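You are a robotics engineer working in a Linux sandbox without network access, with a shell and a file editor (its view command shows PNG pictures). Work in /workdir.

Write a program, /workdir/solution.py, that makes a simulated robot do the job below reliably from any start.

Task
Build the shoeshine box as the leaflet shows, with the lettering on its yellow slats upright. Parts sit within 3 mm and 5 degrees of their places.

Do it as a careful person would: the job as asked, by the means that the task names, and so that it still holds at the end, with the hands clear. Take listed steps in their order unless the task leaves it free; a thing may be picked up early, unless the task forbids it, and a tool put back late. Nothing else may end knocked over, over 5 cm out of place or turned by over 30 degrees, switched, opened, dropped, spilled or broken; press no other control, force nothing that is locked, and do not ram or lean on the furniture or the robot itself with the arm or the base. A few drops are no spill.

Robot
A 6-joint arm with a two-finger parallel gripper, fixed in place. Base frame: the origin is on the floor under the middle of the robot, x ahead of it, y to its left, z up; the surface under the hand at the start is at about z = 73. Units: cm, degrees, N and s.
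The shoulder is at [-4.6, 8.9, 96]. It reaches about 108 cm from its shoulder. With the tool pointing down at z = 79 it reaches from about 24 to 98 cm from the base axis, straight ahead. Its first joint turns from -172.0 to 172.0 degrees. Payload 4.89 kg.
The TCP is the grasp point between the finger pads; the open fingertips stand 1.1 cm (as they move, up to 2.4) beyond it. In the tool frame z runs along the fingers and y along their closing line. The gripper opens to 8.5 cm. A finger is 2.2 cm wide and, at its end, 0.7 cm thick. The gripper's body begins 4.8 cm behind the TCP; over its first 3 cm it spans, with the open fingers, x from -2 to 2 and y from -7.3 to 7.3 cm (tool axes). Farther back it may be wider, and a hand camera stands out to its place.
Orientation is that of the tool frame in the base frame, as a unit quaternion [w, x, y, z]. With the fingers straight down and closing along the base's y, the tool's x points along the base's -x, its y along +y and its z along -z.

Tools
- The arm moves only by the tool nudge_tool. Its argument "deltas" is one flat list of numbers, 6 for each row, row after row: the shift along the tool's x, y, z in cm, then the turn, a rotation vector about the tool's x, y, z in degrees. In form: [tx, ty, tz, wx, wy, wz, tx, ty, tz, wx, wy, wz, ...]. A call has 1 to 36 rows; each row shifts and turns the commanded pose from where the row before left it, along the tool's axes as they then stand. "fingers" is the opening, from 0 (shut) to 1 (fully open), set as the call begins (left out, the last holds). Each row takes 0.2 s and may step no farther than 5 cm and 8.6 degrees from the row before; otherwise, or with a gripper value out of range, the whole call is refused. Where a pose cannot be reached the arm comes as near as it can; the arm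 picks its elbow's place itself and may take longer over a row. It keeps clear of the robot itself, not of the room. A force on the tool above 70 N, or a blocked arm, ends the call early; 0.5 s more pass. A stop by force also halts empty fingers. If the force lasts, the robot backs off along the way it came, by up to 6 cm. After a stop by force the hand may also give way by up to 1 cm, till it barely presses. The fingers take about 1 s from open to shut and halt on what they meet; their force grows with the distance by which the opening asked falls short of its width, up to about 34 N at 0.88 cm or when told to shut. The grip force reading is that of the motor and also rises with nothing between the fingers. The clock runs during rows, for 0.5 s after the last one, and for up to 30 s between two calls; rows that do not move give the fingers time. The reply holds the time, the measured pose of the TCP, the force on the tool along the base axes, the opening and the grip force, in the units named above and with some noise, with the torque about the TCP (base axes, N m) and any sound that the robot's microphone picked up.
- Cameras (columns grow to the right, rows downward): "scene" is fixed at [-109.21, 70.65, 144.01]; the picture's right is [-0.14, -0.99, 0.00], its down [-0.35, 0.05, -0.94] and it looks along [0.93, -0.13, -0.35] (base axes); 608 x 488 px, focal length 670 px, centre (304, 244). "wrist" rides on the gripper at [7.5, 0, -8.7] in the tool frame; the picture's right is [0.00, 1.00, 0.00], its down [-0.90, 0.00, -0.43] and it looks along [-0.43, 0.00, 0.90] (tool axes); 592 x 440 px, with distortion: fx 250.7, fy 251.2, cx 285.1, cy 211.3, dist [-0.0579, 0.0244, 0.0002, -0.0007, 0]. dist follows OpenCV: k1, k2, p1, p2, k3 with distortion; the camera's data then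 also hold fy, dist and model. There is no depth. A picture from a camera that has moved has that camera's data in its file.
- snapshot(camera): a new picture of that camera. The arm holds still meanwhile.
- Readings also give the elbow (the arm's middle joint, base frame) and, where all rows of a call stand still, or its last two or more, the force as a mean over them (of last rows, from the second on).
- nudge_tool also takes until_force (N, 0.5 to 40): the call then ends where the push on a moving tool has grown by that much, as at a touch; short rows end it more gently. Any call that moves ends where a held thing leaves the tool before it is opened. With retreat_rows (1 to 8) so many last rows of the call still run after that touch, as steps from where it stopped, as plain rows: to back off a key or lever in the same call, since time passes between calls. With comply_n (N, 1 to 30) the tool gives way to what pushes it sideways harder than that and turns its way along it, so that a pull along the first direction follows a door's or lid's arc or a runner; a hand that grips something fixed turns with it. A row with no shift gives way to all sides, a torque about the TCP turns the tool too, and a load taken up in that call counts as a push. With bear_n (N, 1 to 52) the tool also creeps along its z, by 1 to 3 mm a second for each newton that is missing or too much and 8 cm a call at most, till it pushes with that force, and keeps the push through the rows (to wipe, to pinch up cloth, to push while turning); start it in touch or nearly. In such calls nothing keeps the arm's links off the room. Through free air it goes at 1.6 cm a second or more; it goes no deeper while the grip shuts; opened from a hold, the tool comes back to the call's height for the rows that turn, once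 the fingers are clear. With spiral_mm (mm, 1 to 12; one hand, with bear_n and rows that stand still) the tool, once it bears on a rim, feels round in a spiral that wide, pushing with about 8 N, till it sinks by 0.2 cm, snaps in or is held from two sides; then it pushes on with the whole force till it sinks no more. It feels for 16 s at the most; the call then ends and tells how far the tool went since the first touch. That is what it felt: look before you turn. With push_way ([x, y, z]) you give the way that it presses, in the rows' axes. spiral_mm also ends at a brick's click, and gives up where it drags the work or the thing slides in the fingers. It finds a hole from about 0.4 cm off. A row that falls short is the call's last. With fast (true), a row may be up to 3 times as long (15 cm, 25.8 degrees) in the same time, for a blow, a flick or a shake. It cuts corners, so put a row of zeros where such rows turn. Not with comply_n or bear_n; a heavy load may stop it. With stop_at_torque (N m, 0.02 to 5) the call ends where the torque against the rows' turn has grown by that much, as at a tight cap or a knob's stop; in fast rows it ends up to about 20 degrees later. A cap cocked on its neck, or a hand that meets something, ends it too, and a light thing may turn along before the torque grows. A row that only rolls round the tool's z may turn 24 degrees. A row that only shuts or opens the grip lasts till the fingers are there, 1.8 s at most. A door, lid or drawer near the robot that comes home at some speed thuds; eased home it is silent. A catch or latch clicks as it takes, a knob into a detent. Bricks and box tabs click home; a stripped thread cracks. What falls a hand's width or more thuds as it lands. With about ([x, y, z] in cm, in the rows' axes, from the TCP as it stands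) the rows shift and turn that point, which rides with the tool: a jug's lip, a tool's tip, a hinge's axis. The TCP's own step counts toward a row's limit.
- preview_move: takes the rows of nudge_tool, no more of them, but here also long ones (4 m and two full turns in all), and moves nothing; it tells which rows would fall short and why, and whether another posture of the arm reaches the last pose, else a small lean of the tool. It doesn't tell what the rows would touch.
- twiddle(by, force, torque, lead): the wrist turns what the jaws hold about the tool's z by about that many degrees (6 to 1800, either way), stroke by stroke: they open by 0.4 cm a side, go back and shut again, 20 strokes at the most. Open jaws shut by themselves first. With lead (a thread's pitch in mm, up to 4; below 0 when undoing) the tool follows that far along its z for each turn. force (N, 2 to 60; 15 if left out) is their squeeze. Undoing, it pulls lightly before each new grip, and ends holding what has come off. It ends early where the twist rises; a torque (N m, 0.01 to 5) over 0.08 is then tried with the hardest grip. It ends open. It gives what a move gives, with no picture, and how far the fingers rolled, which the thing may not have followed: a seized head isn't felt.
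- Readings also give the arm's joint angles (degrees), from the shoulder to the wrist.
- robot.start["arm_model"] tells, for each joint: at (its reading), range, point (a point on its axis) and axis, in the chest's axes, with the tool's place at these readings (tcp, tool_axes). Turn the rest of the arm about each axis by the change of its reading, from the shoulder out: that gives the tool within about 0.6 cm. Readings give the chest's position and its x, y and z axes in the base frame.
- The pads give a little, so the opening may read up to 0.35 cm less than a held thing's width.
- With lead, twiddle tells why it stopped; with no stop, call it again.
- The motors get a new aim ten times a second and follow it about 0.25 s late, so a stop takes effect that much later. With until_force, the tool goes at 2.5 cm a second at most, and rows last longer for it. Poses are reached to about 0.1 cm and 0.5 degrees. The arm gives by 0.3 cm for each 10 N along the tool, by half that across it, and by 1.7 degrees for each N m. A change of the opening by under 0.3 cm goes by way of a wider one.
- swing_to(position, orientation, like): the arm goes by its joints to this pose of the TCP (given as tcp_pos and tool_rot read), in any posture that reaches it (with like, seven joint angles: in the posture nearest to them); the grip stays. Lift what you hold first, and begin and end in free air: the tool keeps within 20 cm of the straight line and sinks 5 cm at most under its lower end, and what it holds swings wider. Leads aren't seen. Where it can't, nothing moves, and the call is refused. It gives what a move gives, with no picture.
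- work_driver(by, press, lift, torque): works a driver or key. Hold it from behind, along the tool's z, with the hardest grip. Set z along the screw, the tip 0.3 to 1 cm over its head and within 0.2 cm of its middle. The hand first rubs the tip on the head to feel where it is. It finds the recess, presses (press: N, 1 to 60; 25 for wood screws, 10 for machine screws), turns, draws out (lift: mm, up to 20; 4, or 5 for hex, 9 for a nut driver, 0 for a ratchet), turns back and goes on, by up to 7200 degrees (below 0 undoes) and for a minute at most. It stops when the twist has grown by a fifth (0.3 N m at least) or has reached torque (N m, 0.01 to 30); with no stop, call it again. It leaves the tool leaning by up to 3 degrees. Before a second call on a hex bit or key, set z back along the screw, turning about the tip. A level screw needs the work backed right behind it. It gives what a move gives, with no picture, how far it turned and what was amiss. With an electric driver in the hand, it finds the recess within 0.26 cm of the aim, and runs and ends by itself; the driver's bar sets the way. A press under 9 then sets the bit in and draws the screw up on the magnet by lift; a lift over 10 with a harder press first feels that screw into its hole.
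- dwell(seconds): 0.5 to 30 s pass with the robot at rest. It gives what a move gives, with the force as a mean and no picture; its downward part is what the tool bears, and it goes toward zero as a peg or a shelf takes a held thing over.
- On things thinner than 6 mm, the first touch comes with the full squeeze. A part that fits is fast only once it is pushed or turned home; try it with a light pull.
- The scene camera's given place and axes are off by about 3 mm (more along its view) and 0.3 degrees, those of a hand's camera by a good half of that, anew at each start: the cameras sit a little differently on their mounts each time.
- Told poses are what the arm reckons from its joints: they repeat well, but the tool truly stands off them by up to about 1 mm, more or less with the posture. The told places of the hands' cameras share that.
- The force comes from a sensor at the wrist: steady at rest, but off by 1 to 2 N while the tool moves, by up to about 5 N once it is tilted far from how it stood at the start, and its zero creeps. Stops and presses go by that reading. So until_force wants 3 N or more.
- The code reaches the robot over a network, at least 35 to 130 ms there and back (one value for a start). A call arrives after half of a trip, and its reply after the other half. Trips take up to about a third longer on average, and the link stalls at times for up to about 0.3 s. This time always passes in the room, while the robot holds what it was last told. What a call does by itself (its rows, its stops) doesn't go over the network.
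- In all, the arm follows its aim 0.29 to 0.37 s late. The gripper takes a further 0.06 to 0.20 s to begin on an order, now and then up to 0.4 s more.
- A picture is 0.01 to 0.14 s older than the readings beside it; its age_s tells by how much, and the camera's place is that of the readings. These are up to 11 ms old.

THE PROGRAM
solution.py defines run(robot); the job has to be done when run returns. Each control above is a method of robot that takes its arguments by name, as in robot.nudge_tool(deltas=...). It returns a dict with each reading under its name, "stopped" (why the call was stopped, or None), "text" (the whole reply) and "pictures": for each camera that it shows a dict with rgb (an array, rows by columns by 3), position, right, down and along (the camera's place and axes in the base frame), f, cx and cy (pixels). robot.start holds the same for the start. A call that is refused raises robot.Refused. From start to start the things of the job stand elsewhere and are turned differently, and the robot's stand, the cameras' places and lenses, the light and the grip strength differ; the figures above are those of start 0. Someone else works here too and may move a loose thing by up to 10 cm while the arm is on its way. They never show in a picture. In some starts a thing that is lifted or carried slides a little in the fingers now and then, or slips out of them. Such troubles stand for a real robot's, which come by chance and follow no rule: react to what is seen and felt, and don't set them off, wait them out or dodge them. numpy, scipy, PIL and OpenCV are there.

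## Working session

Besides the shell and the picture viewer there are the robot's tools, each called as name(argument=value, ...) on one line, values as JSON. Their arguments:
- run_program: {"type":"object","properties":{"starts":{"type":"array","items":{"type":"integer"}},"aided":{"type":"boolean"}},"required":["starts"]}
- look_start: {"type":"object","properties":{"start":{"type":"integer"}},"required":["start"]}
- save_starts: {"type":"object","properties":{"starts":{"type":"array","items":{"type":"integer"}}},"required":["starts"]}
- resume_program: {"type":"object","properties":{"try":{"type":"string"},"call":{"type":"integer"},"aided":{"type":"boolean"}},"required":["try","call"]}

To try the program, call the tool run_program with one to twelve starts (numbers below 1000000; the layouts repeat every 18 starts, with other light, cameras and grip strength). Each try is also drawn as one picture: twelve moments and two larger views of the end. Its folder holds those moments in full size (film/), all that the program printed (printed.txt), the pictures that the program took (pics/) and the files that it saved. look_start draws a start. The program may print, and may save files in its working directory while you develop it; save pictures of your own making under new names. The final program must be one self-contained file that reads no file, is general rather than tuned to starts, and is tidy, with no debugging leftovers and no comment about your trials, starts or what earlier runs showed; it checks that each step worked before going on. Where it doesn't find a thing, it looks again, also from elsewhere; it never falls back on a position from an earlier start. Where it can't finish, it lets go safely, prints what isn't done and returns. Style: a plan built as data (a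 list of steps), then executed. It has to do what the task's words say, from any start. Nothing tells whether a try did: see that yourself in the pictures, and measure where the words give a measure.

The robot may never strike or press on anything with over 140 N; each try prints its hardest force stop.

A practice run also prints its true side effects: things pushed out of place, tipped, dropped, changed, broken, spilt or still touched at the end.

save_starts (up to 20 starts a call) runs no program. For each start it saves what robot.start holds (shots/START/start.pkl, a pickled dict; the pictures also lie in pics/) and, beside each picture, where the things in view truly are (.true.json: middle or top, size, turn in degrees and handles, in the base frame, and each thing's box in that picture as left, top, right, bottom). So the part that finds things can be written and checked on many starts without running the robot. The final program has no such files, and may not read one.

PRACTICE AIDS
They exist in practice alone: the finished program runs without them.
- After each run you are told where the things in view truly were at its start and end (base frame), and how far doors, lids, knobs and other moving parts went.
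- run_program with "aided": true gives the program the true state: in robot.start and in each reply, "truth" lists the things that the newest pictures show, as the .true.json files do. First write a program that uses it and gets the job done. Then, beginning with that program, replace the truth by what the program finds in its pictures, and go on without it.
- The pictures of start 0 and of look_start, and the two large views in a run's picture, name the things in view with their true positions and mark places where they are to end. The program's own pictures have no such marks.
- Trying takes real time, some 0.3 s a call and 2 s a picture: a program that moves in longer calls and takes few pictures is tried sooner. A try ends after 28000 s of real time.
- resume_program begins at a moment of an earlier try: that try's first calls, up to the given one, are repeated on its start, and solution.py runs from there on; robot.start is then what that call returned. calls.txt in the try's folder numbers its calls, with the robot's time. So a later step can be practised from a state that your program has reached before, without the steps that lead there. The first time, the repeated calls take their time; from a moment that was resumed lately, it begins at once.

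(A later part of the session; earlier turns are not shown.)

```bash
cd /workdir && cat src/f_room.py src/g_plan.py
```

```text
# ---------------------------------------------------------------- grips

@dataclass
class Pinch:
    """A way to take a shape: the closing line, the way in, where the fingertips go, the width there,
    how far the pads then reach over the part, the variations that are allowed,
    and the hinge of a part that is to swing upright between the pads."""
    closing: np.ndarray
    way: np.ndarray
    tips: tuple
    width: float
    bite: float
    offsets: tuple = (0,)
    pitches: tuple = (0, 12, -12, 24, -24)
    depths: tuple = (0,)
    rolls: tuple = (0,)
    gaps: tuple = (1.0, 0.6, 0.35)
    hinge: tuple = None


@dataclass(eq=False)
class Grip:
    """The hand's pose in a part's frame, and the part's pose in the tool frame once it is lifted."""
    hand: np.ndarray
    hold: np.ndarray
    width: float
    opening: float
    bite: float
    cost: float
    swings: bool


def either(*values):
    return tuple(sign * value for value in values for sign in (1, -1)[:1 + bool(value)])


def tread_pinches(width, height, widest, between_pegs, offsets):
    tilting = dict(pitches=either(0, 12, 24, 36, 48), depths=(0, 0.25, 0.45), rolls=either(0, 8, 18, 30))
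    return ([Pinch(Y, -Z, (widest, 0, 0.2), width, height - 0.2, offsets, **tilting),
             Pinch(Y, Z, (widest, 0, height + 0.1), width, height + 0.1, offsets, **tilting)]
            + [Pinch(Y, s * X, (widest + 0.4 * s, 0, height / 2), width, 3.0, pitches=either(0, 15, 30, 45))
               for s in both(1)]
            + [Pinch(Z, s * Y, (between_pegs, 0, height / 2 + 0.15), height + 0.3, 2.4, depths=(0, 0.7, 1.3),
                     rolls=either(0, 15, 30)) for s in both(1)])


WIDE = 2.0  # a part that is pinched over more than this does not line up with the pads by itself
SLAT_PINCHES = ([Pinch(Y, s * Z, (0, 0, 0.5 * s), 0.8, 2.25, (2, -2, 3.2, 1, 4.5, -4.5, 6.5, -6.5, 8.8, -8.8),
                       depths=(0, 0.55, 1.0, 1.5), rolls=either(0, 15)) for s in both(1)]
                + [Pinch(Z, s * Y, (0, 0.25 * s, 0), 3.5, 0.65, either(1.5, 4, 6.5, 8.3, 9.3, 10.1), either(0, 12),
                         (0, 0.15), either(0, 8, 18, 30), (0.6, 0.35)) for s in both(1)])
PINCHES = {
    PANEL: [Pinch(X, -Z, (0, 0, 11.3), 1.2, 3.5, pitches=either(0, 12, 24, 36), depths=(0, 0.8))]
    + [Pinch(Y, s * X, (0.5 * s, 0, 14.78), 3.0, 1.1, pitches=(0,), depths=(0, 0.15), rolls=either(0, 8),
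             hinge=(-0.05 * s, 0, 14.15)) for s in both(1)],
    SLAT: SLAT_PINCHES,
    NOTCHED: SLAT_PINCHES,
    DIVIDER: [Pinch(X, -Z, (0, 0, 5.8), 0.6, 2.4, either(0, 1.5, 2.5, 3.3), either(0, 12, 24, 36), (0, 0.7)),
              Pinch(X, Z, (0, 0, 2.4), 0.6, 2.4, either(0, 3.3), either(0, 24, 45))]
    + [Pinch(X, s * Y, (0, -3.2 * s, 4.1), 0.6, 2.2, either(0, 2.5), either(0, 24, 45)) for s in both(1)]
    + [Pinch(Z, s * X, (0.6 * s, y, 7.025), 2.35, 0.9, pitches=(0,), depths=(0, 0.25, 0.42), rolls=either(0, 8))
       for s in both(1) for y in both(6.8)],
    TOP: [Pinch(Y, -Z, (0, 0, -1.1), 5.6, 1.8, either(0, 2.2, 4.5, 7, 9.5), depths=(0, 0.6, 1.0),
                rolls=either(0, 8, 18, 30))]
    + [Pinch(Z, s * Y, (0, -0.3 * s, 0), 1.4, 2.5, either(0, 4.5, 9), depths=(0, 1.0), rolls=either(0, 15, 30))
       for s in both(1)],
    SOLE: tread_pinches(5.7, 1.0, -0.35, -0.65, (0,)),
    HEEL: tread_pinches(5.0, 1.6, 0.0, 0.9, either(0, 1))
    + [Pinch(X, s * Z, (0, 0, 0.9 + 0.7 * s), 7.4, 1.4, pitches=either(0, 12, 24, 36, 48), gaps=(0.55,))
       for s in both(1)],
}


@functools.cache
def all_grips(shape):
    """The grips that a shape's pinches allow. An offset is counted away from the hand camera."""
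    grips = []
    for pinch in PINCHES[shape]:
        for side, (i, offset), pitch, (j, depth), roll, (k, room) in itertools.product(
                both(1), enumerate(pinch.offsets), pinch.pitches, enumerate(pinch.depths), pinch.rolls,
                enumerate(pinch.gaps)):
            axes = np.transpose([np.cross(side * pinch.closing, pinch.way), side * pinch.closing, pinch.way])
            tips = pose(pinch.tips, axes) @ shift(x=offset, z=-depth - 1.1 * abs(np.sin(np.radians(pitch))))
            back, skew = turn(Y, pitch) @ shift(z=-fingertip(pinch.width)), abs(np.sin(np.radians(roll)))
            wide = pinch.width > WIDE
            stays_askew = wide and abs(roll) > 10
            hand = tips @ turn(X, roll) @ shift(z=stays_askew * pinch.width / 2 * skew) @ back
            cost = 0.3 * i + abs(pitch) / 10 + 0.8 * j + k + (2 * stays_askew + abs(roll) / 8 if wide else abs(roll) / 2)
            lifted = hand if stays_askew else tips @ back
            if pinch.hinge:
                lifted = pose(pinch.hinge) @ turn(np.cross(Z, pinch.way), 90) @ inv(pose(pinch.hinge)) @ lifted
            grips.append(Grip(hand, inv(lifted), pinch.width, min(8.5, pinch.width + 2 * room + 2 * pinch.bite * skew),
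                              pinch.bite - depth, cost, bool(pinch.hinge)))
    return grips


@functools.cache
def tip_corners(width, opening):
    """The corners of the fingertips, shut on a width and at an opening, in the tool frame."""
    return np.vstack([block(both(1.1), either(w / 2, w / 2 + 0.65), [fingertip(w)]) for w in (width, opening)])


def fingertips(tools, grips):
    """Those corners for many grips, each with the tool at a pose of its own."""
    corners = np.array([tip_corners(grip.width, grip.opening) for grip in grips])
    return corners @ tools[:, :3, :3].transpose(0, 2, 1) + tools[:, None, :3, 3]


# ---------------------------------------------------------------- the room

def separation(a, b, limit):
    """The least distance between two things, up to a limit; below zero where they meet."""
    if np.linalg.norm(a.middle - b.middle) > a.shape.radius + b.shape.radius + limit:
        return limit
    between = inv(b.T) @ a.T
    least = b.shape.nearest(apply(between, a.shape.probes), limit)
    if least < limit:
        least = min(least, a.shape.nearest(apply(inv(between), b.shape.probes), limit))
    return least


def cells(points):
    """Columns and rows of points in a map of the table."""
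    return np.clip(np.rint((points[..., :2] - LOW) / CELL), 0, (HIGH - LOW) / CELL).astype(np.int32)


def covered(outlines, border=0.0):
    """A map of the table that marks the convex outlines."""
    grid = np.zeros(cells(HIGH)[::-1] + 1, np.uint8)
    for points in outlines:
        cv2.fillConvexPoly(grid, cv2.convexHull(cells(points)), 1)
    return ndimage.distance_transform_edt(1 - grid) * CELL <= border if grid.any() else grid > 0


def look_up(grid, points):
    index = cells(points)
    return grid[index[..., 1], index[..., 0]]


class Room:
    """What is known of the table, and where the arm, the hand and its load can go on it."""

    def __init__(self, arm):
        self.arm, self.leaflet, self.built = arm, Thing(LEAFLET), {}
        self.parts = [Thing(shape) for shape, (count, _) in STOCK.items() for _ in range(count)]
        self.table = self.racks = covered([])
        self.bumps, self.failed = [], []

    @property
    def things(self):
        return [thing for thing in self.parts + [self.leaflet] if not thing.lost]

    @property
    def floor(self):
        return next(part for part in self.parts if part.shape is FLOOR)

    @property
    def box(self):
        return [self.floor, *self.built.values()]

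    @property
    def loose(self):
        box = self.box
        return [part for part in self.parts if part not in box and not part.lost]

    def imagined(self):
        """A copy in which things can be moved in thought."""
        room = copy.copy(self)
        room.parts = [copy.copy(part) for part in self.parts]
        room.built = {step: room.twin(self, part) for step, part in self.built.items()}
        return room

    def twin(self, other, part):
        """This room's counterpart of a part of another."""
        return self.parts[other.parts.index(part)]

    def install(self, step, part):
        part.T, part.lost, self.built[step] = self.floor.T @ step.seat, False, part

    def map_table(self, rack_spots):
        """The table reaches at least as far as the things on it, and racks stand under most parts."""
        self.table = covered([np.vstack([thing.corners for thing in self.things])], 2.0)
        racked = [part.middle + 0.7 * (part.corners - part.middle) for part in self.loose
                  if part.shape not in (SLAT, NOTCHED) and tilt(part.T) < 18
                  and part.T[2, 3] > TABLE + 0.9 * (part.shape is TOP)]
        self.racks = covered([spot[None] for spot in rack_spots] + racked, 0.5)

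    def clearance(self, without):
        """A map of how far it is to the next thing, rack or edge of the table."""
        taken = covered([thing.corners for thing in self.things if thing not in without])
        return ndimage.distance_transform_edt(self.table & ~self.racks & ~taken) * CELL

    def hand_fits(self, tool, width, margin, without=()):
        hand = Thing(hand_shape(width), tool)
        return (hand.corners[:, 2].min() > TABLE + 0.07
                and all(separation(hand, thing, margin) >= margin for thing in self.things if thing not in without))

    def load_fits(self, shape, T, margin, without=()):
        load = Thing(shape, T)
        return all(separation(load, thing, margin) >= margin for thing in self.things if thing not in without)

    def posture(self, tool, without=()):
        """Joint angles for a tool pose at which the arm's links are clear of everything, or None."""
        joints = self.arm.solve(tool)
        if joints is not None:
            middles, radii = self.arm.body(joints)
            if (middles[:, 2] - radii).min() > TABLE + 3 and all(
                    (thing.distance(middles) > radii + 1.0).all() for thing in self.things if thing not in without):
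                return joints

    def passable(self, path, width, margin, held=None, hold=None, without=(), height=-1.0):
        """Whether the hand, with a held thing at a pose in the tool frame, can run along a path."""
        last, without = None, [held, *without]
        for tool in path:
            lowest = apply(tool @ hold, held.shape.corners)[:, 2].min() if held else tool[2, 3] - 2
            if lowest < TABLE + height or not self.hand_fits(tool, width, margin, without):
                return False
            if held and not self.load_fits(held.shape, tool @ hold, 1.4 * margin, without):
                return False
            joints = self.posture(tool, without)
            if joints is None or (last is not None and np.abs(joints - last).max() > 1.0):
                return False
            last = joints
        return True

    def over(self, T, level):
        """The pose at a level above this one, drawn in toward the robot as far as its reach demands."""
        state = self.arm.polar(T)
        state[2] = max(level, state[2])
        for _ in range(20):
            if self.arm.solve(self.arm.from_polar(state)) is not None:
                break
            state[1] += 1.5 * np.sign(55 - state[1])
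        return self.arm.from_polar(state)

    def route(self, A, B, widths, held=None, hold=None):
        """A clear path up from A and round the robot's base, and its last part down to B; each has its opening."""
        arm, (first, last) = self.arm, widths
        distance, angle = gap(A, B)
        if distance < 12 and angle < 30 and all(
                self.passable([A] + arm.line(A, B, 1.5), width, 0.8, held, hold, height=2.5) for width in widths):
            return [], arm.line(A, B)
        movers = [Thing(hand_shape(first), A)] + ([Thing(held.shape, A @ hold)] if held else [])
        beside = [thing for thing in self.things if any(separation(mover, thing, 0.3) < 0.3 for mover in movers)]
        top = max(A[2, 3], B[2, 3])
        for inward, level in itertools.product((None, 55), top + np.arange(0, max(9, 121 - top), 3.0)):
            a, b = self.over(A, level), self.over(B, level)
            stops = [a, b]
            if inward:
                stops[1:1] = [arm.from_polar(np.r_[p[0], inward, p[2:]]) for p in map(arm.polar, stops)]
            across = [a] + [T for here, there in zip(stops, stops[1:]) for T in arm.arc(here, there)]
            up, down = arm.line(A, a), [b] + arm.line(b, B)
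            if (self.passable(across, first, 2.2, held, hold, height=5.0)
                    and self.passable(up, first, 0.1, held, hold, beside) and self.passable(down, last, 0.1, held, hold)):
                return up + across, down
        raise Trouble("there is no clear way")


# ---------------------------------------------------------------- the plan

@dataclass(eq=False)
class Step:
    """One part of the box: where it sits on the floor board, the parts that guide it there,
    and the poses by which it comes to that seat."""
    name: str
    shape: Shape
    seat: np.ndarray
    guides: tuple
    way: list


def dropped(depth):
    return [shift(z=depth + 0.4)]


def threaded(depth):
    """A slat dips one end past a panel's edge and leans on that panel, so that the other end has room."""
    dip = turn(Y, 4)
    return [shift(-0.4, 0, depth + 1.4) @ dip, shift(-0.4, 0, depth) @ dip, shift(0.25, 0, depth) @ dip,
            shift(0.25, 0, depth - 0.75), shift(0, 0, depth - 0.9)]


DECK = shift(z=0.8)
PLAN = [
    Step("first end panel", PANEL, DECK @ shift(x=-SLOT_X), (FLOOR,), dropped(1.3)),
    Step("second end panel", PANEL, DECK @ shift(x=SLOT_X) @ turn(Z, 180), (FLOOR,), dropped(1.3)),
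    Step("first yellow slat", SLAT, DECK @ shift(0, -GROOVE_Y, 1.75), (FLOOR, PANEL), threaded(9.5)),
    Step("second yellow slat", SLAT, DECK @ shift(0, GROOVE_Y, 1.75), (FLOOR, PANEL), threaded(9.5)),
    Step("first notched slat", NOTCHED, DECK @ shift(0, -GROOVE_Y, 5.25), (FLOOR, PANEL), threaded(6.0)),
    Step("second notched slat", NOTCHED, DECK @ shift(0, GROOVE_Y, 5.25), (FLOOR, PANEL), threaded(6.0)),
    Step("first divider", DIVIDER, DECK @ shift(x=-NOTCH_X), (NOTCHED,), dropped(7.0)),
    Step("second divider", DIVIDER, DECK @ shift(x=NOTCH_X), (NOTCHED,), dropped(7.0)),
    Step("third divider", DIVIDER, DECK, (NOTCHED,), dropped(7.0)),
    Step("top board", TOP, DECK @ shift(z=14.2), (PANEL,), dropped(1.3)),
    Step("heel tread", HEEL, DECK @ shift(-6.7, 0, 14.9), (TOP,), dropped(1.1)),
    Step("sole tread", SOLE, DECK @ shift(6.6, 0, 14.9), (TOP,), dropped(1.1)),
]

# A flat slat is leaned on an edge of the floor board and pushed upright against it. An edge's y points outward.
LEDGES = [turn(Z, side) @ shift(along, out, 0.8) for along in either(0, 3, 6)
          for side, out in ((0, 8.2), (180, 8.2), (90, 13.5), (270, 13.5))]
LEANING = shift(z=0.08) @ turn(X, 65) @ shift(0, 0.4, -1.15)
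LEANED = [turn(X, degrees) @ shift(0, 0.4, 1.57 - 1.6 / np.cos(np.radians(degrees))) for degrees in (54, 61, 44)]
STOOD_UP = [turn(X, degrees) @ shift(0, 0.45, 0.15) for degrees in (0, 14, 28)]
PUSH_OPENING = 7.0
PUSH = [hand_pose((0, out, height - 1.6 + fingertip(PUSH_OPENING)), -90)
< truncated lines 309-340 >
...rips])
    tips, slants = fingertips(tools, grips), np.degrees(np.arccos(np.clip(-tools[:, 2, 2], -1, 1)))
    costs = np.array([grip.cost + 1.5 * room.failed.count(grip) for grip in grips]) + slants / 20
    costs += 4 * np.sqrt((look_up(room.racks, tips) & (tips[..., 2] < TABLE + 1.35)).mean(1))
    for bump in room.bumps:
        costs += 4 * ((np.linalg.norm(tips[..., :2] - bump[:2], axis=2) < 1.5) & (tips[..., 2] < bump[2] + 0.2)).any(1)
    return np.where((slants < 52) & (tips[..., 2].min(1) > TABLE + 0.1), costs, np.inf)


def can_lift(room, thing):
    return all(room.load_fits(thing.shape, raised(thing.T, height), -0.3, [thing]) for height in (0.7, 1.4, 2.2, 3, 5))


def swinging(thing, grip):
    """Tool poses that raise a lying part's top over its foot, till the part hangs straight under the hand."""
    foot, lean = pose(apply(thing.T, [0, 0, thing.shape.corners[:, 2].min()])), lean_and_yaw(thing.T)[0]
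    hands = Arm.line(grip.hand, inv(grip.hold), 1.5)
    return [raised(foot, 1.2 * share) @ pose(rotation=matrix(-share * lean)) @ inv(foot) @ thing.T @ hand
            for share, hand in zip(np.linspace(0, 1, len(hands) + 1)[1:], hands)]


def can_take(room, thing, grip):
    tool = thing.T @ grip.hand
    if grip.swings and not room.passable(swinging(thing, grip)[::3], grip.width, 0.1, without=[thing]):
        return False
    return (all(room.hand_fits(tool @ shift(z=-back), grip.opening, 0.15) for back in (0, 1.5, 3, 5, 8))
            and all(room.hand_fits(raised(tool, up), grip.width, 0.1, [thing]) for up in (0, 3, 6))
            and all(room.posture(T) is not None for T in (tool, tool @ shift(z=-5), raised(tool, 3.5))))


def can_leave(room, thing, tool, width, margin=0.2):
    """Whether the hand can bring a thing down to a tool pose, open there and draw back."""
    return (slant(tool) < 52
            and all(room.hand_fits(T, width + 0.8, margin, [thing])
                    for T in (tool, tool @ shift(z=-3), tool @ shift(z=-6), raised(tool, 3)))
            and all(room.posture(T, [thing]) is not None for T in (tool, tool @ shift(z=-6), raised(tool, 4))))


def can_seat(room, step, thing, hold, width, short=0.1):
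    """Whether the hand can bring a thing to its seat, or to so far short of it."""
    seat = room.floor.T @ step.seat
    return (can_leave(room, thing, raised(seat, short) @ inv(hold), width)
            and room.passable([raised(seat @ step.way[0], up) @ inv(hold) for up in (0, HOVER)], width, 0.05,
                              thing, hold, room.box))


def usable_grips(room, thing, limit, costs=None):
    """The grips by which the hand can take a thing, the plainest first."""
    if can_lift(room, thing):
        costs = rate_grips(room, thing) if costs is None else costs
        for i in np.argsort(costs, kind="stable")[:np.count_nonzero(costs < limit)]:
            if can_take(room, thing, all_grips(thing.shape)[i]):
                yield all_grips(thing.shape)[i]


def in_the_way(room, step):
    """The loose things that lie in a step's seat or over it."""
    passage = [Thing(step.shape, raised(room.floor.T @ step.seat, up))
               for up in np.arange(0, step.way[0][2, 3] + HOVER, 0.7)]
    return [thing for thing in room.loose if any(separation(place, thing, -0.1) < -0.1 for place in passage)]


def insertion(room, step, limit):
    """A job that takes a part straight to its seat. Those nearest to the box go first, before it hems them in."""
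    blocking = in_the_way(room, step)
    for thing in sorted(room.loose, key=lambda part: room.floor.distance(part.corners).min()):
        if thing.shape is step.shape and all(other is thing for other in blocking):
            upright = np.array([grip.hold[2, 2] < -0.6 for grip in all_grips(thing.shape)])
            for grip in usable_grips(room, thing, limit, np.where(upright, rate_grips(room, thing), np.inf)):
                if any(can_seat(room, step, thing, grip.hold @ flip, grip.width) for flip in step.shape.flips):
                    return Job("insert", thing, grip, (step,))


def grips_across(room, thing, limit):
    """The plainest grips that take a flat thing by two of its edges."""
    costs = np.where([grip.width > WIDE for grip in all_grips(thing.shape)], rate_grips(room, thing), np.inf)
    return list(itertools.islice(usable_grips(room, thing, limit, costs), 40))


def standing_up(room, slat, limit):
    """A job that leans a flat slat on an edge of the floor board."""
    grips = grips_across(room, slat, limit)
    needed = np.vstack([block(np.linspace(-10.4, 10.4, 22), (1.2, 2.2, 3.2), [0]),
                        block(either(3.8), (4.0, 5.0, 6.1), [0])])
    free = room.clearance([slat, *room.box])
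    ledges = [room.floor.T @ ledge for ledge in LEDGES]
    for ledge in sorted(ledges, key=lambda T: (look_up(free, apply(T, needed)) < 0.7).sum()) if grips else []:
        later = room.imagined()
        later.twin(room, slat).T = ledge @ STOOD_UP[0]
        if (look_up(room.racks, apply(ledge, needed)).mean() < 0.04
                and room.load_fits(slat.shape, ledge @ LEANING, 0.3, [slat, *room.box])
                and room.passable([ledge @ T for T in PUSH], PUSH_OPENING, 0.3, without=[slat])
                and next(usable_grips(later, later.twin(room, slat), limit), None)):
            for grip, flip in itertools.product(grips, slat.shape.flips):
                goal = ledge @ LEANING @ flip
                if can_leave(room, slat, goal @ inv(grip.hold), grip.width - 0.1, 0.1):
                    return Job("stand_up", slat, grip, (inv(room.floor.T) @ goal, inv(room.floor.T) @ ledge))


def hanging_up(room, divider, limit):
    """A job that lays a flat divider on the notched slats."""
    ready = sum(step.shape is NOTCHED for step in room.built) == 2
    for grip in grips_across(room, divider, limit)[:8] if ready else []:
        for rail, slope, lift, flip in itertools.product(RAILS, (25, 35, 12), (0.3, 0.7, 1.1), DIVIDER.flips):
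            goal = raised(rail, lift) @ turn(Y, 90 - slope) @ BY_THE_EARS @ flip
            if (can_leave(room, divider, room.floor.T @ goal @ inv(grip.hold), grip.width)
                    and all(room.load_fits(DIVIDER, raised(room.floor.T @ goal, up), 0.2, [divider]) for up in range(3))):
                return Job("hang_up", divider, grip, (goal, rail @ BY_THE_EARS))


def topple(shape, up):
    """The way up, in its own frame, in which a shape comes to rest."""
    centre = np.average([solid.mean(0) for solid in shape.solids], 0, [hull.volume for hull in shape.hulls])
    nudges = 0.02 * unit(block(either(0, 1), either(0, 1), either(0, 1)))
    while True:
        trials = unit(up + nudges)
        heights = ((centre - shape.corners) @ trials.T).max(0)
        if heights.min() > heights[0] - 1e-4:
            return up
        up = trials[heights.argmin()]


@functools.cache
def ways_up(shape):
    """The ways up in which a shape may be set down, and for each the one that it ends in."""
    starts = [turn(axis, degrees)[:3, 2] for axis in (X, Y) for degrees in range(0, 360, 10)]
    ends = [topple(shape, up) for up in starts]
    return np.array(starts + ends), np.array(ends + ends)


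def on_table(shape, up):
    """The pose of a shape that touches the table with a way up, with its middle over the origin."""
    T = pose(rotation=Rotation.align_vectors([Z], [up])[0].as_matrix())
    return pose([*-apply(T, shape.middle)[:2], TABLE - apply(T, shape.corners)[:, 2].min()]) @ T


def free_spots(room, thing, attitude):
    """Places and turns on the table that leave room around a shape's footprint, the best first."""
    free = room.clearance([thing])
    centres = block(np.arange(LOW[0], HIGH[0], 1.5), np.arange(LOW[1], HIGH[1], 1.5), [0])
    centres = centres[(look_up(free, centres) > 1.5) & (np.abs(np.hypot(*(centres[:, :2] - room.arm.base).T) - 61) < 24)]
    outline, spots = apply(attitude, thing.shape.probes[::3]), []
    for yaw in range(0, 360, 15):
        least = look_up(free, centres[:, None] + apply(turn(Z, yaw), outline)).min(1)
        twist = gap(turn(Z, yaw) @ attitude, thing.T)[1]
        scores = np.minimum(least, 4.5) - 0.02 * np.linalg.norm(centres - thing.middle * (1, 1, 0), axis=1) - twist / 200
        spots += [(scores[i], pose(centres[i]) @ turn(Z, yaw)) for i in np.argsort(-scores)[:60:4] if least[i] > 1.0]
    return [T for _, T in sorted(spots, key=lambda spot: -spot[0])]


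def rate_set_downs(thing, grips):
    """For each grip and each way up: how poor a way that is to set the thing down, and how far it would drop."""
    starts, ends = ways_up(thing.shape)
    tools = np.array([inv(grip.hold) for grip in grips])
    slants = np.degrees(np.arccos(np.clip(-tools[:, :3, 2] @ starts.T, -1, 1)))
    drops = np.maximum(0, (thing.shape.corners @ starts.T).min(0) + 0.1 - (fingertips(tools, grips) @ starts.T).min(1))
    tilts = np.degrees(np.arccos(np.clip(np.abs(ends[:, 2]) if thing.shape is TOP else ends[:, 2], -1, 1)))
    costs = tilts / 4 + 3 * np.linalg.norm(starts - ends, axis=1) + slants / 20 + 5 * drops
    return np.where(slants < 50, costs, np.inf), drops, tilts


def parking(room, thing, grip):
    """A pose on the free table at which a grip can leave a thing, as near to upright as may be."""
    shape, (starts, ends) = thing.shape, ways_up(thing.shape)
    (costs,), (drops,), tilts = rate_set_downs(thing, [grip])
    best = costs.argmin()
    start = raised(on_table(shape, starts[best]), drops[best])
    end = pose(rotation=Rotation.align_vectors([Z], [start[:3, :3] @ ends[best]])[0].as_matrix()) @ start
    end = shape.upmost(raised(end, TABLE - apply(end, shape.corners)[:, 2].min()))
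    finished = room.imagined()
    finished.parts += [Thing(step.shape, room.floor.T @ step.seat) for step in PLAN if step not in room.built]
    later, free = finished.twin(room, thing), room.clearance([thing])
    for spot in free_spots(room, thing, start)[:200]:
        later.T = spot @ end
        grips = itertools.islice(usable_grips(finished, later, 3.0 + 2 * (tilts[best] > 10)), 8)
        if can_leave(room, thing, spot @ start @ inv(grip.hold), grip.width, 0.6) and any(
                look_up(free, fingertips((later.T @ other.hand)[None], [other])).min() > 1.2 for other in grips):
            return spot @ start


def setting_down(room, thing, limit):
    """A job that puts a thing on the free table. After two such moves, only one that rights it is of use."""
    costs, (ends, drops, tilts) = rate_grips(room, thing), rate_set_downs(thing, all_grips(thing.shape))
    idle = (thing.moves > 1) & (tilts > np.degrees(np.arccos(np.clip(thing.T[2, 2], -1, 1))) - 20)
    costs = np.where(costs < limit, costs + np.where(idle | (drops > 1.2), np.inf, ends).min(1), np.inf)
    for grip in itertools.islice(usable_grips(room, thing, np.inf, costs), 4):
        if (goal := parking(room, thing, grip)) is not None:
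            return Job("park", thing, grip, (goal,))


def improvement(room, thing, limit):
    """A job that leaves a thing easier to take."""
    righting = tilt(thing.T) > 40 and {SLAT: standing_up, NOTCHED: standing_up, DIVIDER: hanging_up}.get(thing.shape)
    return righting and righting(room, thing, limit) or setting_down(room, thing, limit)


def dragging(room, thing):
    """A job that draws a lying thing, by the fingertips on its top, to where there is more room round it."""
    eye = thing.middle + 30 * Z
    depth = thing.shape.hit(apply(inv(thing.T), eye), -thing.T[2:3, :3])[0]
    if depth == np.inf or tilt(thing.T) < 15 and thing.shape in (PANEL, SLAT, NOTCHED, DIVIDER):
        return None
    free, points = room.clearance([thing]), apply(thing.T, thing.shape.probes)
    ways = [length * turn(Z, yaw)[:3, 0] for length in (3, 5, 8, 12) for yaw in range(0, 360, 20)]

    def merit(way):
        crossed = np.mean([look_up(room.racks, points + share * way).mean() for share in (0.25, 0.5, 0.75, 1)])
        return np.quantile(look_up(free, points + way).clip(0, 4), (0, 0.15, 0.4)).mean() - 10 * crossed - np.hypot(*way[:2]) / 15

    for way, yaw in itertools.product(sorted(ways, key=merit, reverse=True)[:24], (0, 180, 90, -90)):
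        start = hand_pose(eye - (depth - fingertip(0.0)) * Z, heading(way) + yaw)
        moves = [pose(share * way + 0.3 * Z) for share in np.linspace(0, 1, 7)]
        if (all(room.load_fits(thing.shape, move @ thing.T, -0.1, [thing]) for move in moves[1:])
                and room.passable([raised(start, 5)] + [move @ start for move in moves], 0.0, 0.3, without=[thing])):
            return Job("drag", thing, None, (thing, start, way))


def remedy(room, future, step, limit):
    """A job that can be done now for a step that could not be done plainly as the room will be by then."""
    def without(where, part):
        emptier = where.imagined()
        emptier.twin(room, part).lost = True
        return emptier

    left = [room.twin(future, part) for part in future.loose]
    wanted = [room.twin(future, part) for part in in_the_way(future, step)] or [
        part for part in left if part.shape is step.shape]
    neighbours = [part for part in left if any(separation(part, other, 5.0) < 5.0
                                               for other in wanted + [room.floor] if other is not part)]
    for part in neighbours:
        if insertion(without(future, part), step, PLAIN) and (job := improvement(room, part, limit)):
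            return job
    for part in wanted:
        if job := improvement(room, part, limit):
            return job
    for part, neighbour in itertools.product(wanted, room.loose):
        if part is not neighbour and separation(part, neighbour, 5.0) < 5.0:
            emptier = without(room, neighbour)
            if improvement(emptier, emptier.twin(room, part), limit) and (job := improvement(room, neighbour, limit)):
                return job


def foresight(room, step):
    """A job for a part that this step or a later one could not get at."""
    future = room.imagined()
    for later in PLAN[PLAN.index(step):]:
        spare = [part for part in future.loose if part.shape is later.shape]
        if later not in room.built and spare:
            job = insertion(future, later, PLAIN)
            if job is None and (chore := remedy(room, future, later, FAIR)):
                return chore
            future.install(later, job.thing if job else spare[0])


def next_job(room, step):
    """What to do next for a step. A part that the fingers cannot take, or keep missing, is drawn into the open."""
    job = (foresight(room, step) or insertion(room, step, PLAIN) or insertion(room, step, ANY)
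           or remedy(room, room, step, ANY))
    if job is None or job.thing.misses > 1:
        stuck = [job.thing] if job else in_the_way(room, step) or [part for part in room.loose if part.shape is step.shape]
        job = next(filter(None, (dragging(room, part) for part in stuck)), job)
    if job is None:
        raise Trouble("no part can be taken to its seat")
    return job
```

```bash
cd /workdir && sed -n 45,90p src/g_plan.py; cat src/h_hand.py
```

```text
          for side, out in ((0, 8.2), (180, 8.2), (90, 13.5), (270, 13.5))]
LEANING = shift(z=0.08) @ turn(X, 65) @ shift(0, 0.4, -1.15)
LEANED = [turn(X, degrees) @ shift(0, 0.4, 1.57 - 1.6 / np.cos(np.radians(degrees))) for degrees in (54, 61, 44)]
STOOD_UP = [turn(X, degrees) @ shift(0, 0.45, 0.15) for degrees in (0, 14, 28)]
PUSH_OPENING = 7.0
PUSH = [hand_pose((0, out, height - 1.6 + fingertip(PUSH_OPENING)), -90)
        for out, height in ((5.0, 6.0), (5.0, 0.45), (2.0, 0.14))]

# A flat divider is laid with its ears on the notched slats; it swings down about these lines and hangs upright.
RAILS = [DECK @ turn(Z, side) @ shift(x, 0, 7.0) for x in (2.6, 2.0, 1.4) for side in (0, 180)]
BY_THE_EARS = shift(-0.3, 0, -5.85)

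HOVER = 2.6
OFFSETS = [(0, 0), (0, 0), (0.17, 0), (-0.17, 0), (0, 0.17), (0, -0.17)]  # where a seat is felt for
PLAIN, FAIR, ANY = 7.0, 11.0, 100.0  # how awkward a grip may be


@dataclass
class Job:
    """An action of the workshop on a thing, the grip by which that is taken first, and what the action is given."""
    action: str
    thing: Thing
    grip: Grip
    given: tuple


def in_seat(room, step, part):
    """Whether a part is where a step wants it, with no corner standing proud."""
    seat, shape = room.floor.T @ step.seat, part.shape
    T = min((part.T @ flip for flip in shape.flips), key=lambda T: gap(T, seat)[1])
    return (shape is step.shape and np.linalg.norm((part.middle - apply(seat, shape.middle))[:2]) < 0.33
            and gap(T, seat)[1] < 5.0 and np.abs(apply(T - seat, shape.corners)[:, 2]).max() < 0.55)


def rate_grips(room, thing):
    """How awkward each grip is for a thing where it lies; endless where the table forbids it."""
    grips = all_grips(thing.shape)
    tools = thing.T @ np.array([grip.hand for grip in grips])
    tips, slants = fingertips(tools, grips), np.degrees(np.arccos(np.clip(-tools[:, 2, 2], -1, 1)))
    costs = np.array([grip.cost + 1.5 * room.failed.count(grip) for grip in grips]) + slants / 20
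    costs += 4 * np.sqrt((look_up(room.racks, tips) & (tips[..., 2] < TABLE + 1.35)).mean(1))
    for bump in room.bumps:
        costs += 4 * ((np.linalg.norm(tips[..., :2] - bump[:2], axis=2) < 1.5) & (tips[..., 2] < bump[2] + 0.2)).any(1)
    return np.where((slants < 52) & (tips[..., 2].min(1) > TABLE + 0.1), costs, np.inf)




# ---------------------------------------------------------------- the hand

class Hand:
    """Moves the gripper through the room, and keeps track of what it holds and how."""

    def __init__(self, arm, room):
        self.arm, self.room = arm, room
        self.held = self.grip = None

    def move(self, path, **options):
        """Runs along a path; tells whether its end was reached."""
        arm, held = self.arm, self.held
        arrived = arm.follow(path, **options)
        if held:
            if "left the tool" in arm.stop:
                arm.rest()
            held.T = arm.tool @ self.grip.hold
            if arm.width < 0.25:
                self.held, held.lost = None, True
                raise Trouble(f"the {held.shape.name} slipped out of the fingers")
            if abs(arm.width - self.grip.width) > 0.8:
                self.grip.width, self.grip.bite = arm.width, 0.0
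                raise Trouble(f"the {held.shape.name} turned in the fingers")
        return arrived

    def go(self, T, step=3.0):
        return self.move(self.arm.line(self.arm.aim, T, step) + [T])

    def creep(self, T, step=0.5, force=6.0):
        """Moves in a line till the hand gets there or touches something."""
        return self.move(self.arm.line(self.arm.aim, T, step), until_force=force)

    def open(self, width):
        if abs(min(width, 8.5) - self.arm.width) > 0.2:
            self.move([self.arm.aim], fingers=min(1.0, width / 8.5))

    def travel(self, T, opening=8.5):
        """Goes to a pose by a clear way, and feels its way down to it."""
        arm = self.arm
        load = (self.held, self.grip.hold) if self.held else ()
        across, down = self.room.route(arm.aim, T, (arm.width, arm.width if load else opening), *load)
        if not self.move(across):
            raise Trouble("the arm was stopped on its way")
        if not load:
            self.open(opening)
        if not self.move(down + [T], until_force=9.0):
            raise Trouble("the hand met something on its way")
        arm.trim()

    def align(self, T, point):
        """Brings a point that rides with the tool to where it is at the pose T, as seen from above."""
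        arm = self.arm
        arrived = self.move(arm.line(arm.aim, T, 0.5) + [T], until_force=6.0)
        for _ in range(3):
            miss = apply(T, point) - apply(arm.tool, point)
            if arrived and np.linalg.norm(miss[:2]) > 0.05:
                self.move([pose(0.8 * miss) @ arm.aim] * 2)
        return arrived

    def press(self, goal):
        """Lowers the tool to a pose and pushes there."""
        arm = self.arm
        self.move([arm.aim] * 3)
        idle, push, free_below = arm.force[2], 0.0, np.inf
        for _ in range(14):
            above = arm.aim[2, 3] - goal[2, 3]
            if 0.4 < above < free_below and push < 3:
                self.creep(raised(arm.aim, -above - 0.2), 0.2, 9.0)
                self.move([arm.aim] * 3)
                free_below = arm.aim[2, 3] - goal[2, 3] - 0.7
            else:
                deeper = raised(arm.aim, -0.25)
                self.move(arm.line(arm.aim, deeper, 0.1) + [deeper] * 3)
            push = arm.force[2] - idle
            if push > 10 or arm.tool[2, 3] < goal[2, 3] - 1.0:
                break

    def close_on(self, thing, grip):
        """Shuts the fingers on a thing that lies between them; only lightly if it is to swing."""
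        arm = self.arm
        arm.follow([arm.aim], fingers=(grip.width - 0.17) / 8.5 if grip.swings else 0.0)
        arm.rest()
        if not -0.85 < arm.width - grip.width < 0.5 or arm.width < 0.25:
            self.open(grip.opening)
            thing.lost = True
            raise Trouble(f"the fingers missed the {thing.shape.name}")
        miss = inv(arm.tool) @ thing.T @ grip.hand
        self.held = thing
        self.grip = replace(grip, hold=shift(x=miss[0, 3], z=miss[2, 3]) @ grip.hold, width=arm.width,
                            bite=grip.bite - miss[2, 3])

    def release(self, spread=0.9):
        """Opens the fingers and draws them back."""
        self.held = None
        self.open(self.arm.width + spread)
        self.back_off()

    def back_off(self):
        arm = self.arm
        for T in (arm.aim @ shift(z=-6), arm.aim @ shift(z=-4), raised(arm.aim, 3)):
            if arm.solve(T) is not None:
                self.go(T, 1.5)
                break
```

```bash
cd /workdir && cat src/i_eyes.py
```

```text
# ---------------------------------------------------------------- the eyes

# Where the hand camera looks at the whole table from: bearing, radius and roll against the bearing.
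SURVEYS = [[(15, 52, 0), (40, 52, 0), (65, 52, 0), (90, 54, 0), (95, 76, -90), (77, 76, -90), (59, 76, -90),
            (41, 76, -90), (23, 70, -90), (30, 66, 110), (62, 72, 110)],
           [(100, 62, 70), (78, 82, 45), (52, 82, 45), (26, 80, 45), (5, 58, 70), (25, 44, -130), (50, 44, -130),
            (75, 50, -130)]]

# The agreement with a picture that a part has at least when it is where it is thought to be.
SURE = {PANEL: 0.3, SOLE: 0.35, HEEL: 0.35, FLOOR: 0.35, TOP: 0.45, SLAT: 0.5, NOTCHED: 0.5, DIVIDER: 0.5}


def level(floor, doubt):
    """The belief that the floor board lies flat on the table, about where it is."""
    return (pose([*floor.T[:2, 3], TABLE + 0.8]) @ turn(Z, heading(floor.T[:3, 0])),
            certainty((doubt, doubt, 0.02), (0.1, 0.1, 5 * doubt)))


class Eyes:
    """Keeps what is known of the room in step with the pictures."""

    def __init__(self, robot, hand):
        self.robot, self.hand, self.arm, self.room = robot, hand, hand.arm, hand.room
        self.cameras = {"wrist": Camera(certainty(0.3, 0.2)), "scene": Camera(certainty(0.5, 0.4))}

    def look(self, camera="wrist"):
        picture, device = self.robot.snapshot(camera=camera)["pictures"][camera], self.cameras[camera]
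        device.mount = device.belief[0]
        return View(picture, device, self.arm.tool, self.arm.width, self.arm.body(self.arm.joints))

    def look_twice(self):
        return [self.look(), self.look("scene")]

    def tour(self, poses):
        """Views from as many of the poses as the arm can get to."""
        arm, hand, views = self.arm, self.hand, []
        load = (hand.held, hand.grip.hold) if hand.held else ()
        hang = arm.tool[2, 3] - hand.held.corners[:, 2].min() if load else 0.0
        for wish in poses:
            for T in [self.room.over(wish, wish[2, 3] + hang + extra) for extra in (0, 5, 10)]:
                if self.room.passable([T], arm.width if load else 8.5, 2.2, *load):
                    across, down = self.room.route(arm.aim, T, (arm.width, arm.width if load else 8.5), *load)
                    if not hand.move(across + down + [T]):
                        raise Trouble("the arm was stopped on its way")
                    if not load:
                        hand.open(8.5)
                    views.append(self.look())
                    views[-1].clear = views[-1].clear_of(load[:1])
                    break
        return views

    def sweep(self, stations):
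        return self.tour([self.arm.from_polar([bearing, radius, TABLE + 31, 0, 0, 0, bearing + roll])
                          for bearing, radius, roll in stations])

    def circle(self, point, radius=6.0, height=22.0):
        """Views of a point from four sides."""
        swing = self.arm.swing(hand_pose(point, 0))
        rolls = np.array([-135, -45, 45, 135]) * (-1 if self.arm.polar(self.arm.aim)[6] > swing else 1)
        return self.tour([pose([*point[:2], TABLE + height]) @ turn(Z, swing + roll) @ shift(x=-radius) @ DOWN
                          for roll in rolls])

    def survey(self):
        """Finds all things, and learns how the cameras sit and where the table is free."""
        room, wrist, scene, views = self.room, self.cameras["wrist"], self.cameras["scene"], []
        for stations in SURVEYS:
            if len(room.things) <= len(room.parts):
                views += self.sweep(stations)
                white_balance(wrist, views)
                cloud = Cloud(views)
                for shape, (_, usual) in STOCK.items():
                    self.recognise(shape, usual + (tumbled(shape, (0, 1.5)) if stations is SURVEYS[1] else []),
                                   cloud, views, 0.3)
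                if room.leaflet.lost and room.things:
                    room.leaflet = find_leaflet(cloud, room.things) or room.leaflet
        if room.floor.lost:
            raise Trouble("the floor board is not to be found")
        parts = room.loose + [room.floor]
        fit(parts, views, room.things, (3, 2, 1.5, 1.5), {room.floor: level(room.floor, 10.0)}, [wrist])
        wrist.belief = wrist.mount, certainty(0.02, 0.1, lever=32 * Z)
        room.map_table(find_racks(views, room.things))
        view = self.look("scene")
        white_balance(scene, [view])
        beliefs = {part: (part.T, certainty(0.02, 0.1)) for part in parts}
        fit(parts, [view], room.things, (12, 9, 6, 4, 3, 2, 1.5), beliefs, [scene])
        scene.belief = scene.mount, certainty(0.12, 0.3, lever=apply(inv(view.camera), room.floor.middle))

    def recognise(self, shape, attitudes, cloud, views, least):
        """Gives the lost parts of a shape the poses at which the views show such parts."""
        room = self.room
        lost = [part for part in room.parts if part.lost and part.shape is shape and part not in room.built.values()]
        for part, found in zip(lost, find(shape, len(lost), attitudes, cloud, views, room.things, least) if lost else []):
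            part.T, part.lost = shape.upmost(found.T), False

    def rating(self, thing, views, others, enough=25):
        """The best agreement in any view that shows enough of a thing; None if no view does."""
        return max((value for value, count in (agreement(thing, [view], others) for view in views) if count >= enough),
                   default=None)

    def confirm(self, thing, views, doubt=0.15):
        """Brings a thing's pose up to date; it counts as lost unless the views show it there."""
        fit([thing], views, self.room.things, (6, 4, 2.5, 1.5), {thing: (thing.T, certainty(doubt, 8 * doubt))})
        if (self.rating(thing, views, self.room.things, 15) or 0.0) < SURE[thing.shape] / (1 + thing.doubts / 2):
            thing.lost, thing.doubts = True, thing.doubts + 1
            raise Trouble(f"the {thing.shape.name} is not where it was")

    def check_loose(self, views, point, reach):
        """Follows the loose things near a point and marks those that are gone; tells whether all kept still."""
        still = True
        for thing in self.room.loose:
            if thing is not self.hand.held and thing.distance([point])[0] < reach:
                trial, others = Thing(thing.shape, thing.T), [other for other in self.room.things if other is not thing]
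                before, count = agreement(trial, views, others)
                if count >= 45 and before < 1.3 * SURE[thing.shape]:
                    fit([trial], views, others, (8, 6, 4, 2.5, 1.5), {trial: (thing.T, certainty(0.4, 4.0))})
                    after = agreement(trial, views, others)[0]
                    if after > max(1.3 * before, 1.3 * SURE[thing.shape]):
                        still, thing.T = still and gap(thing.T, trial.T)[0] < 0.3, trial.T
                    elif before < (0.6 if len(views) == 1 else 1.0) * SURE[thing.shape] / (1 + thing.doubts):
                        still, thing.lost, thing.doubts = False, True, thing.doubts + 1
        return still

    def fit_box(self, views, move, doubt):
        """How well the views bear the box out (None if they hardly show it), and where, starting from a move of it."""
        box = [Thing(part.shape, move @ part.T) for part in self.room.box]
        firm = [part for part in box if part.shape is not DIVIDER]
        others = [thing for thing in self.room.things if thing not in self.room.box] + box

        def rate(camera):
            own = [view for view in views if view.device is camera]
            values, counts = np.transpose([agreement(part, own, others) for part in firm])
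            return values @ counts / max(1, counts.sum()), counts.sum()

        counts = {camera: rate(camera)[1] for camera in cameras_of(views)}
        cameras = [camera for camera in counts if counts[camera] >= max(40, min(200, max(counts.values())))]
        fit(firm, [view for view in views if view.device in cameras], others,
            [reach for reach in (12, 9, 6, 4, 2.5, 1.5) if reach < 6 + 20 * doubt], {box[0]: level(box[0], doubt)},
            [camera for camera in cameras if camera is self.cameras["scene"]], rigid=True)
        return max((rate(camera)[0] for camera in cameras), default=None), box[0].T

    def put_box(self, T):
        self.room.floor.T, self.room.floor.lost = T, False
        for step, part in self.room.built.items():
            self.room.install(step, part)

    def check_box(self, views):
        """Follows the box; tells whether it is about where it was."""
        for doubt in (0.04, 0.6):
            value, T = self.fit_box(views, np.eye(4), doubt)
            if value is None:
                return not self.room.floor.lost
            if value > 0.42 / (1 + self.room.floor.doubts / 2):
                self.put_box(T)
                return True
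        self.room.floor.lost = True
        return False

    def find_box(self, views, cloud):
        """Finds a box that was moved, by an end panel or else by its floor board."""
        room = self.room
        marks = [part for part in room.box if part.shape is PANEL] or [room.floor]
        others = [thing for thing in room.things if thing not in room.box]
        moves = [found.T @ flip @ inv(mark.T) for mark in marks for flip in mark.shape.flips
                 for found in find(mark.shape, len(marks), STOCK[mark.shape][1], cloud, views, others, 0.2)]
        results = [self.fit_box(views, move, 0.5) for move in [np.eye(4)] + moves]
        value, T = max(results, key=lambda result: (result[0] or 0.0) - gap(result[1], room.floor.T)[1] / 3000)
        if (value or 0.0) > 0.3:
            room.floor.doubts += room.floor.lost and gap(T, room.floor.T)[0] < 0.2
            self.put_box(T)

    def review(self, views, point, reach, least):
        """Checks all that lies near a point against the views, and searches them for what is lost."""
        room = self.room
        low, high = np.maximum(LOW, point[:2] - reach), np.minimum(HIGH, point[:2] + reach)
        if not self.check_box(views) or np.linalg.norm((room.floor.middle - point)[:2]) < 12:
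            self.find_box(views, Cloud(views, low, high))
        self.check_loose(views, point, reach)
        heights = [part.corners[:, 2].max() - TABLE for part in room.box if part.distance([point])[0] < reach / 2]
        for shape in dict.fromkeys(part.shape for part in room.parts if part.lost and part is not room.floor):
            alike = [thing for thing in room.things if thing.shape.colours[0] == shape.colours[0]]
            cloud = Cloud(views, low, high, alike)
            self.recognise(shape, STOCK[shape][1], cloud, views, max(least, 0.7))
            self.recognise(shape, STOCK[shape][1] + tumbled(shape, np.arange(0, max(heights + [0]) + 2, 1.6)),
                           cloud, views, least)

    def search(self, shape, point=None):
        """Looks round a point and round each lost part's last place, then at the whole table if need be."""
        def lost():
            return [part for part in self.room.parts
                    if part.lost and (part.shape in (shape, FLOOR) or part.doubts < 4 and part.T is not None)]

        views, places = [], [] if point is None else [point]
        for place in places + [part.middle for part in lost() if part.T is not None]:
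            if place is point or lost() and all(np.linalg.norm((place - other)[:2]) > 7 for other in places):
                places.append(place)
                views += self.circle(place)
                self.review(views[-4:], place, 23.0, 0.45)
        for stations in SURVEYS:
            if lost():
                views += self.sweep(stations)
                self.review(views, np.r_[(LOW + HIGH) / 2, TABLE], 75.0, 0.3)
        for part in lost():
            part.doubts += 2
        for part in lost():
            if part.shape in (shape, FLOOR) and not any(other.shape is part.shape for other in self.room.loose):
                raise Trouble(f"the {part.shape.name} is not to be found")

    def check_load(self, views):
        """Finds how the held part lies in the fingers by now."""
        held, grip, tool = self.hand.held, self.hand.grip, self.arm.tool
        wide, tips = grip.width > WIDE, shift(z=fingertip(grip.width))
        pads = tool @ tips @ shift(z=-grip.bite / 2) @ turn(Y, heading(-tool[2, [2, 0]]))
        turns = 2.0 if wide else 0.12, 2.0, 2.0 if held.shape in (SOLE, HEEL) else 0.12
        weight = certainty((0.08, 0.012, 0.3), turns, pads[:3, :3], pads[:3, 3] - held.middle)
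        slides = [shift(z=z) for z in np.arange(0, max(grip.bite, 0) + 0.4, 0.7)]
        twists = [turn(Y, degrees) for degrees in either(8, 16, 28, 42, 58, 75)] + [shift(x=x) for x in either(1.2, 2.5)]
        twists += [turn(X, degrees) for degrees in either(9, 18, 28)] * wide
        quality, T = 0.0, tool @ grip.hold
        for changes in (slides, [slide @ twist for slide in slides[::2] for twist in twists]):
            if quality < 1.35 * SURE[held.shape]:
                starts = [pads @ change @ inv(pads) @ tool @ grip.hold for change in changes]
                value = best_fit(held, views, self.room.things, starts, weight)
                if value > max(0.2, quality + 0.08):
                    quality, T = value, held.T
        held.T, hold = T, inv(tool) @ T
        grip.bite -= (inv(tips) @ hold @ inv(grip.hold) @ tips)[2, 3]
        grip.hold = hold

    def seat(self, step, views):
        """Where a step's seat is, going by the parts that guide the new one into it."""
        room = self.room
        guides = [part for part in room.box if part.shape in step.guides]
        trials = [Thing(part.shape, part.T) for part in guides]
        fit(trials, views, [thing for thing in room.things if thing not in guides], (2.5, 1.5),
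            {trials[0]: (trials[0].T, certainty((0.08, 0.08, 0.03), (0.1, 0.1, 0.4)))}, rigid=True)
        return trials[0].T @ inv(guides[0].T) @ room.floor.T @ step.seat

    def sits(self, step, part, views):
        """Whether the views show a part in its seat. The part gets the pose at which they show it."""
        seat = self.room.floor.T @ step.seat
        part.T = seat
        views = [view for view in views if agreement(part, [view], self.room.things)[1] > 12]
        best_fit(part, views or [self.look()], self.room.things, [raised(seat, up) for up in (0, 0.7, 1.4)],
                 certainty(0.2, 2.0), 0.08)
        return (in_seat(self.room, step, part)
                and (self.rating(part, views, self.room.things, 15) or 0.0) > 0.8 * SURE[part.shape])
```

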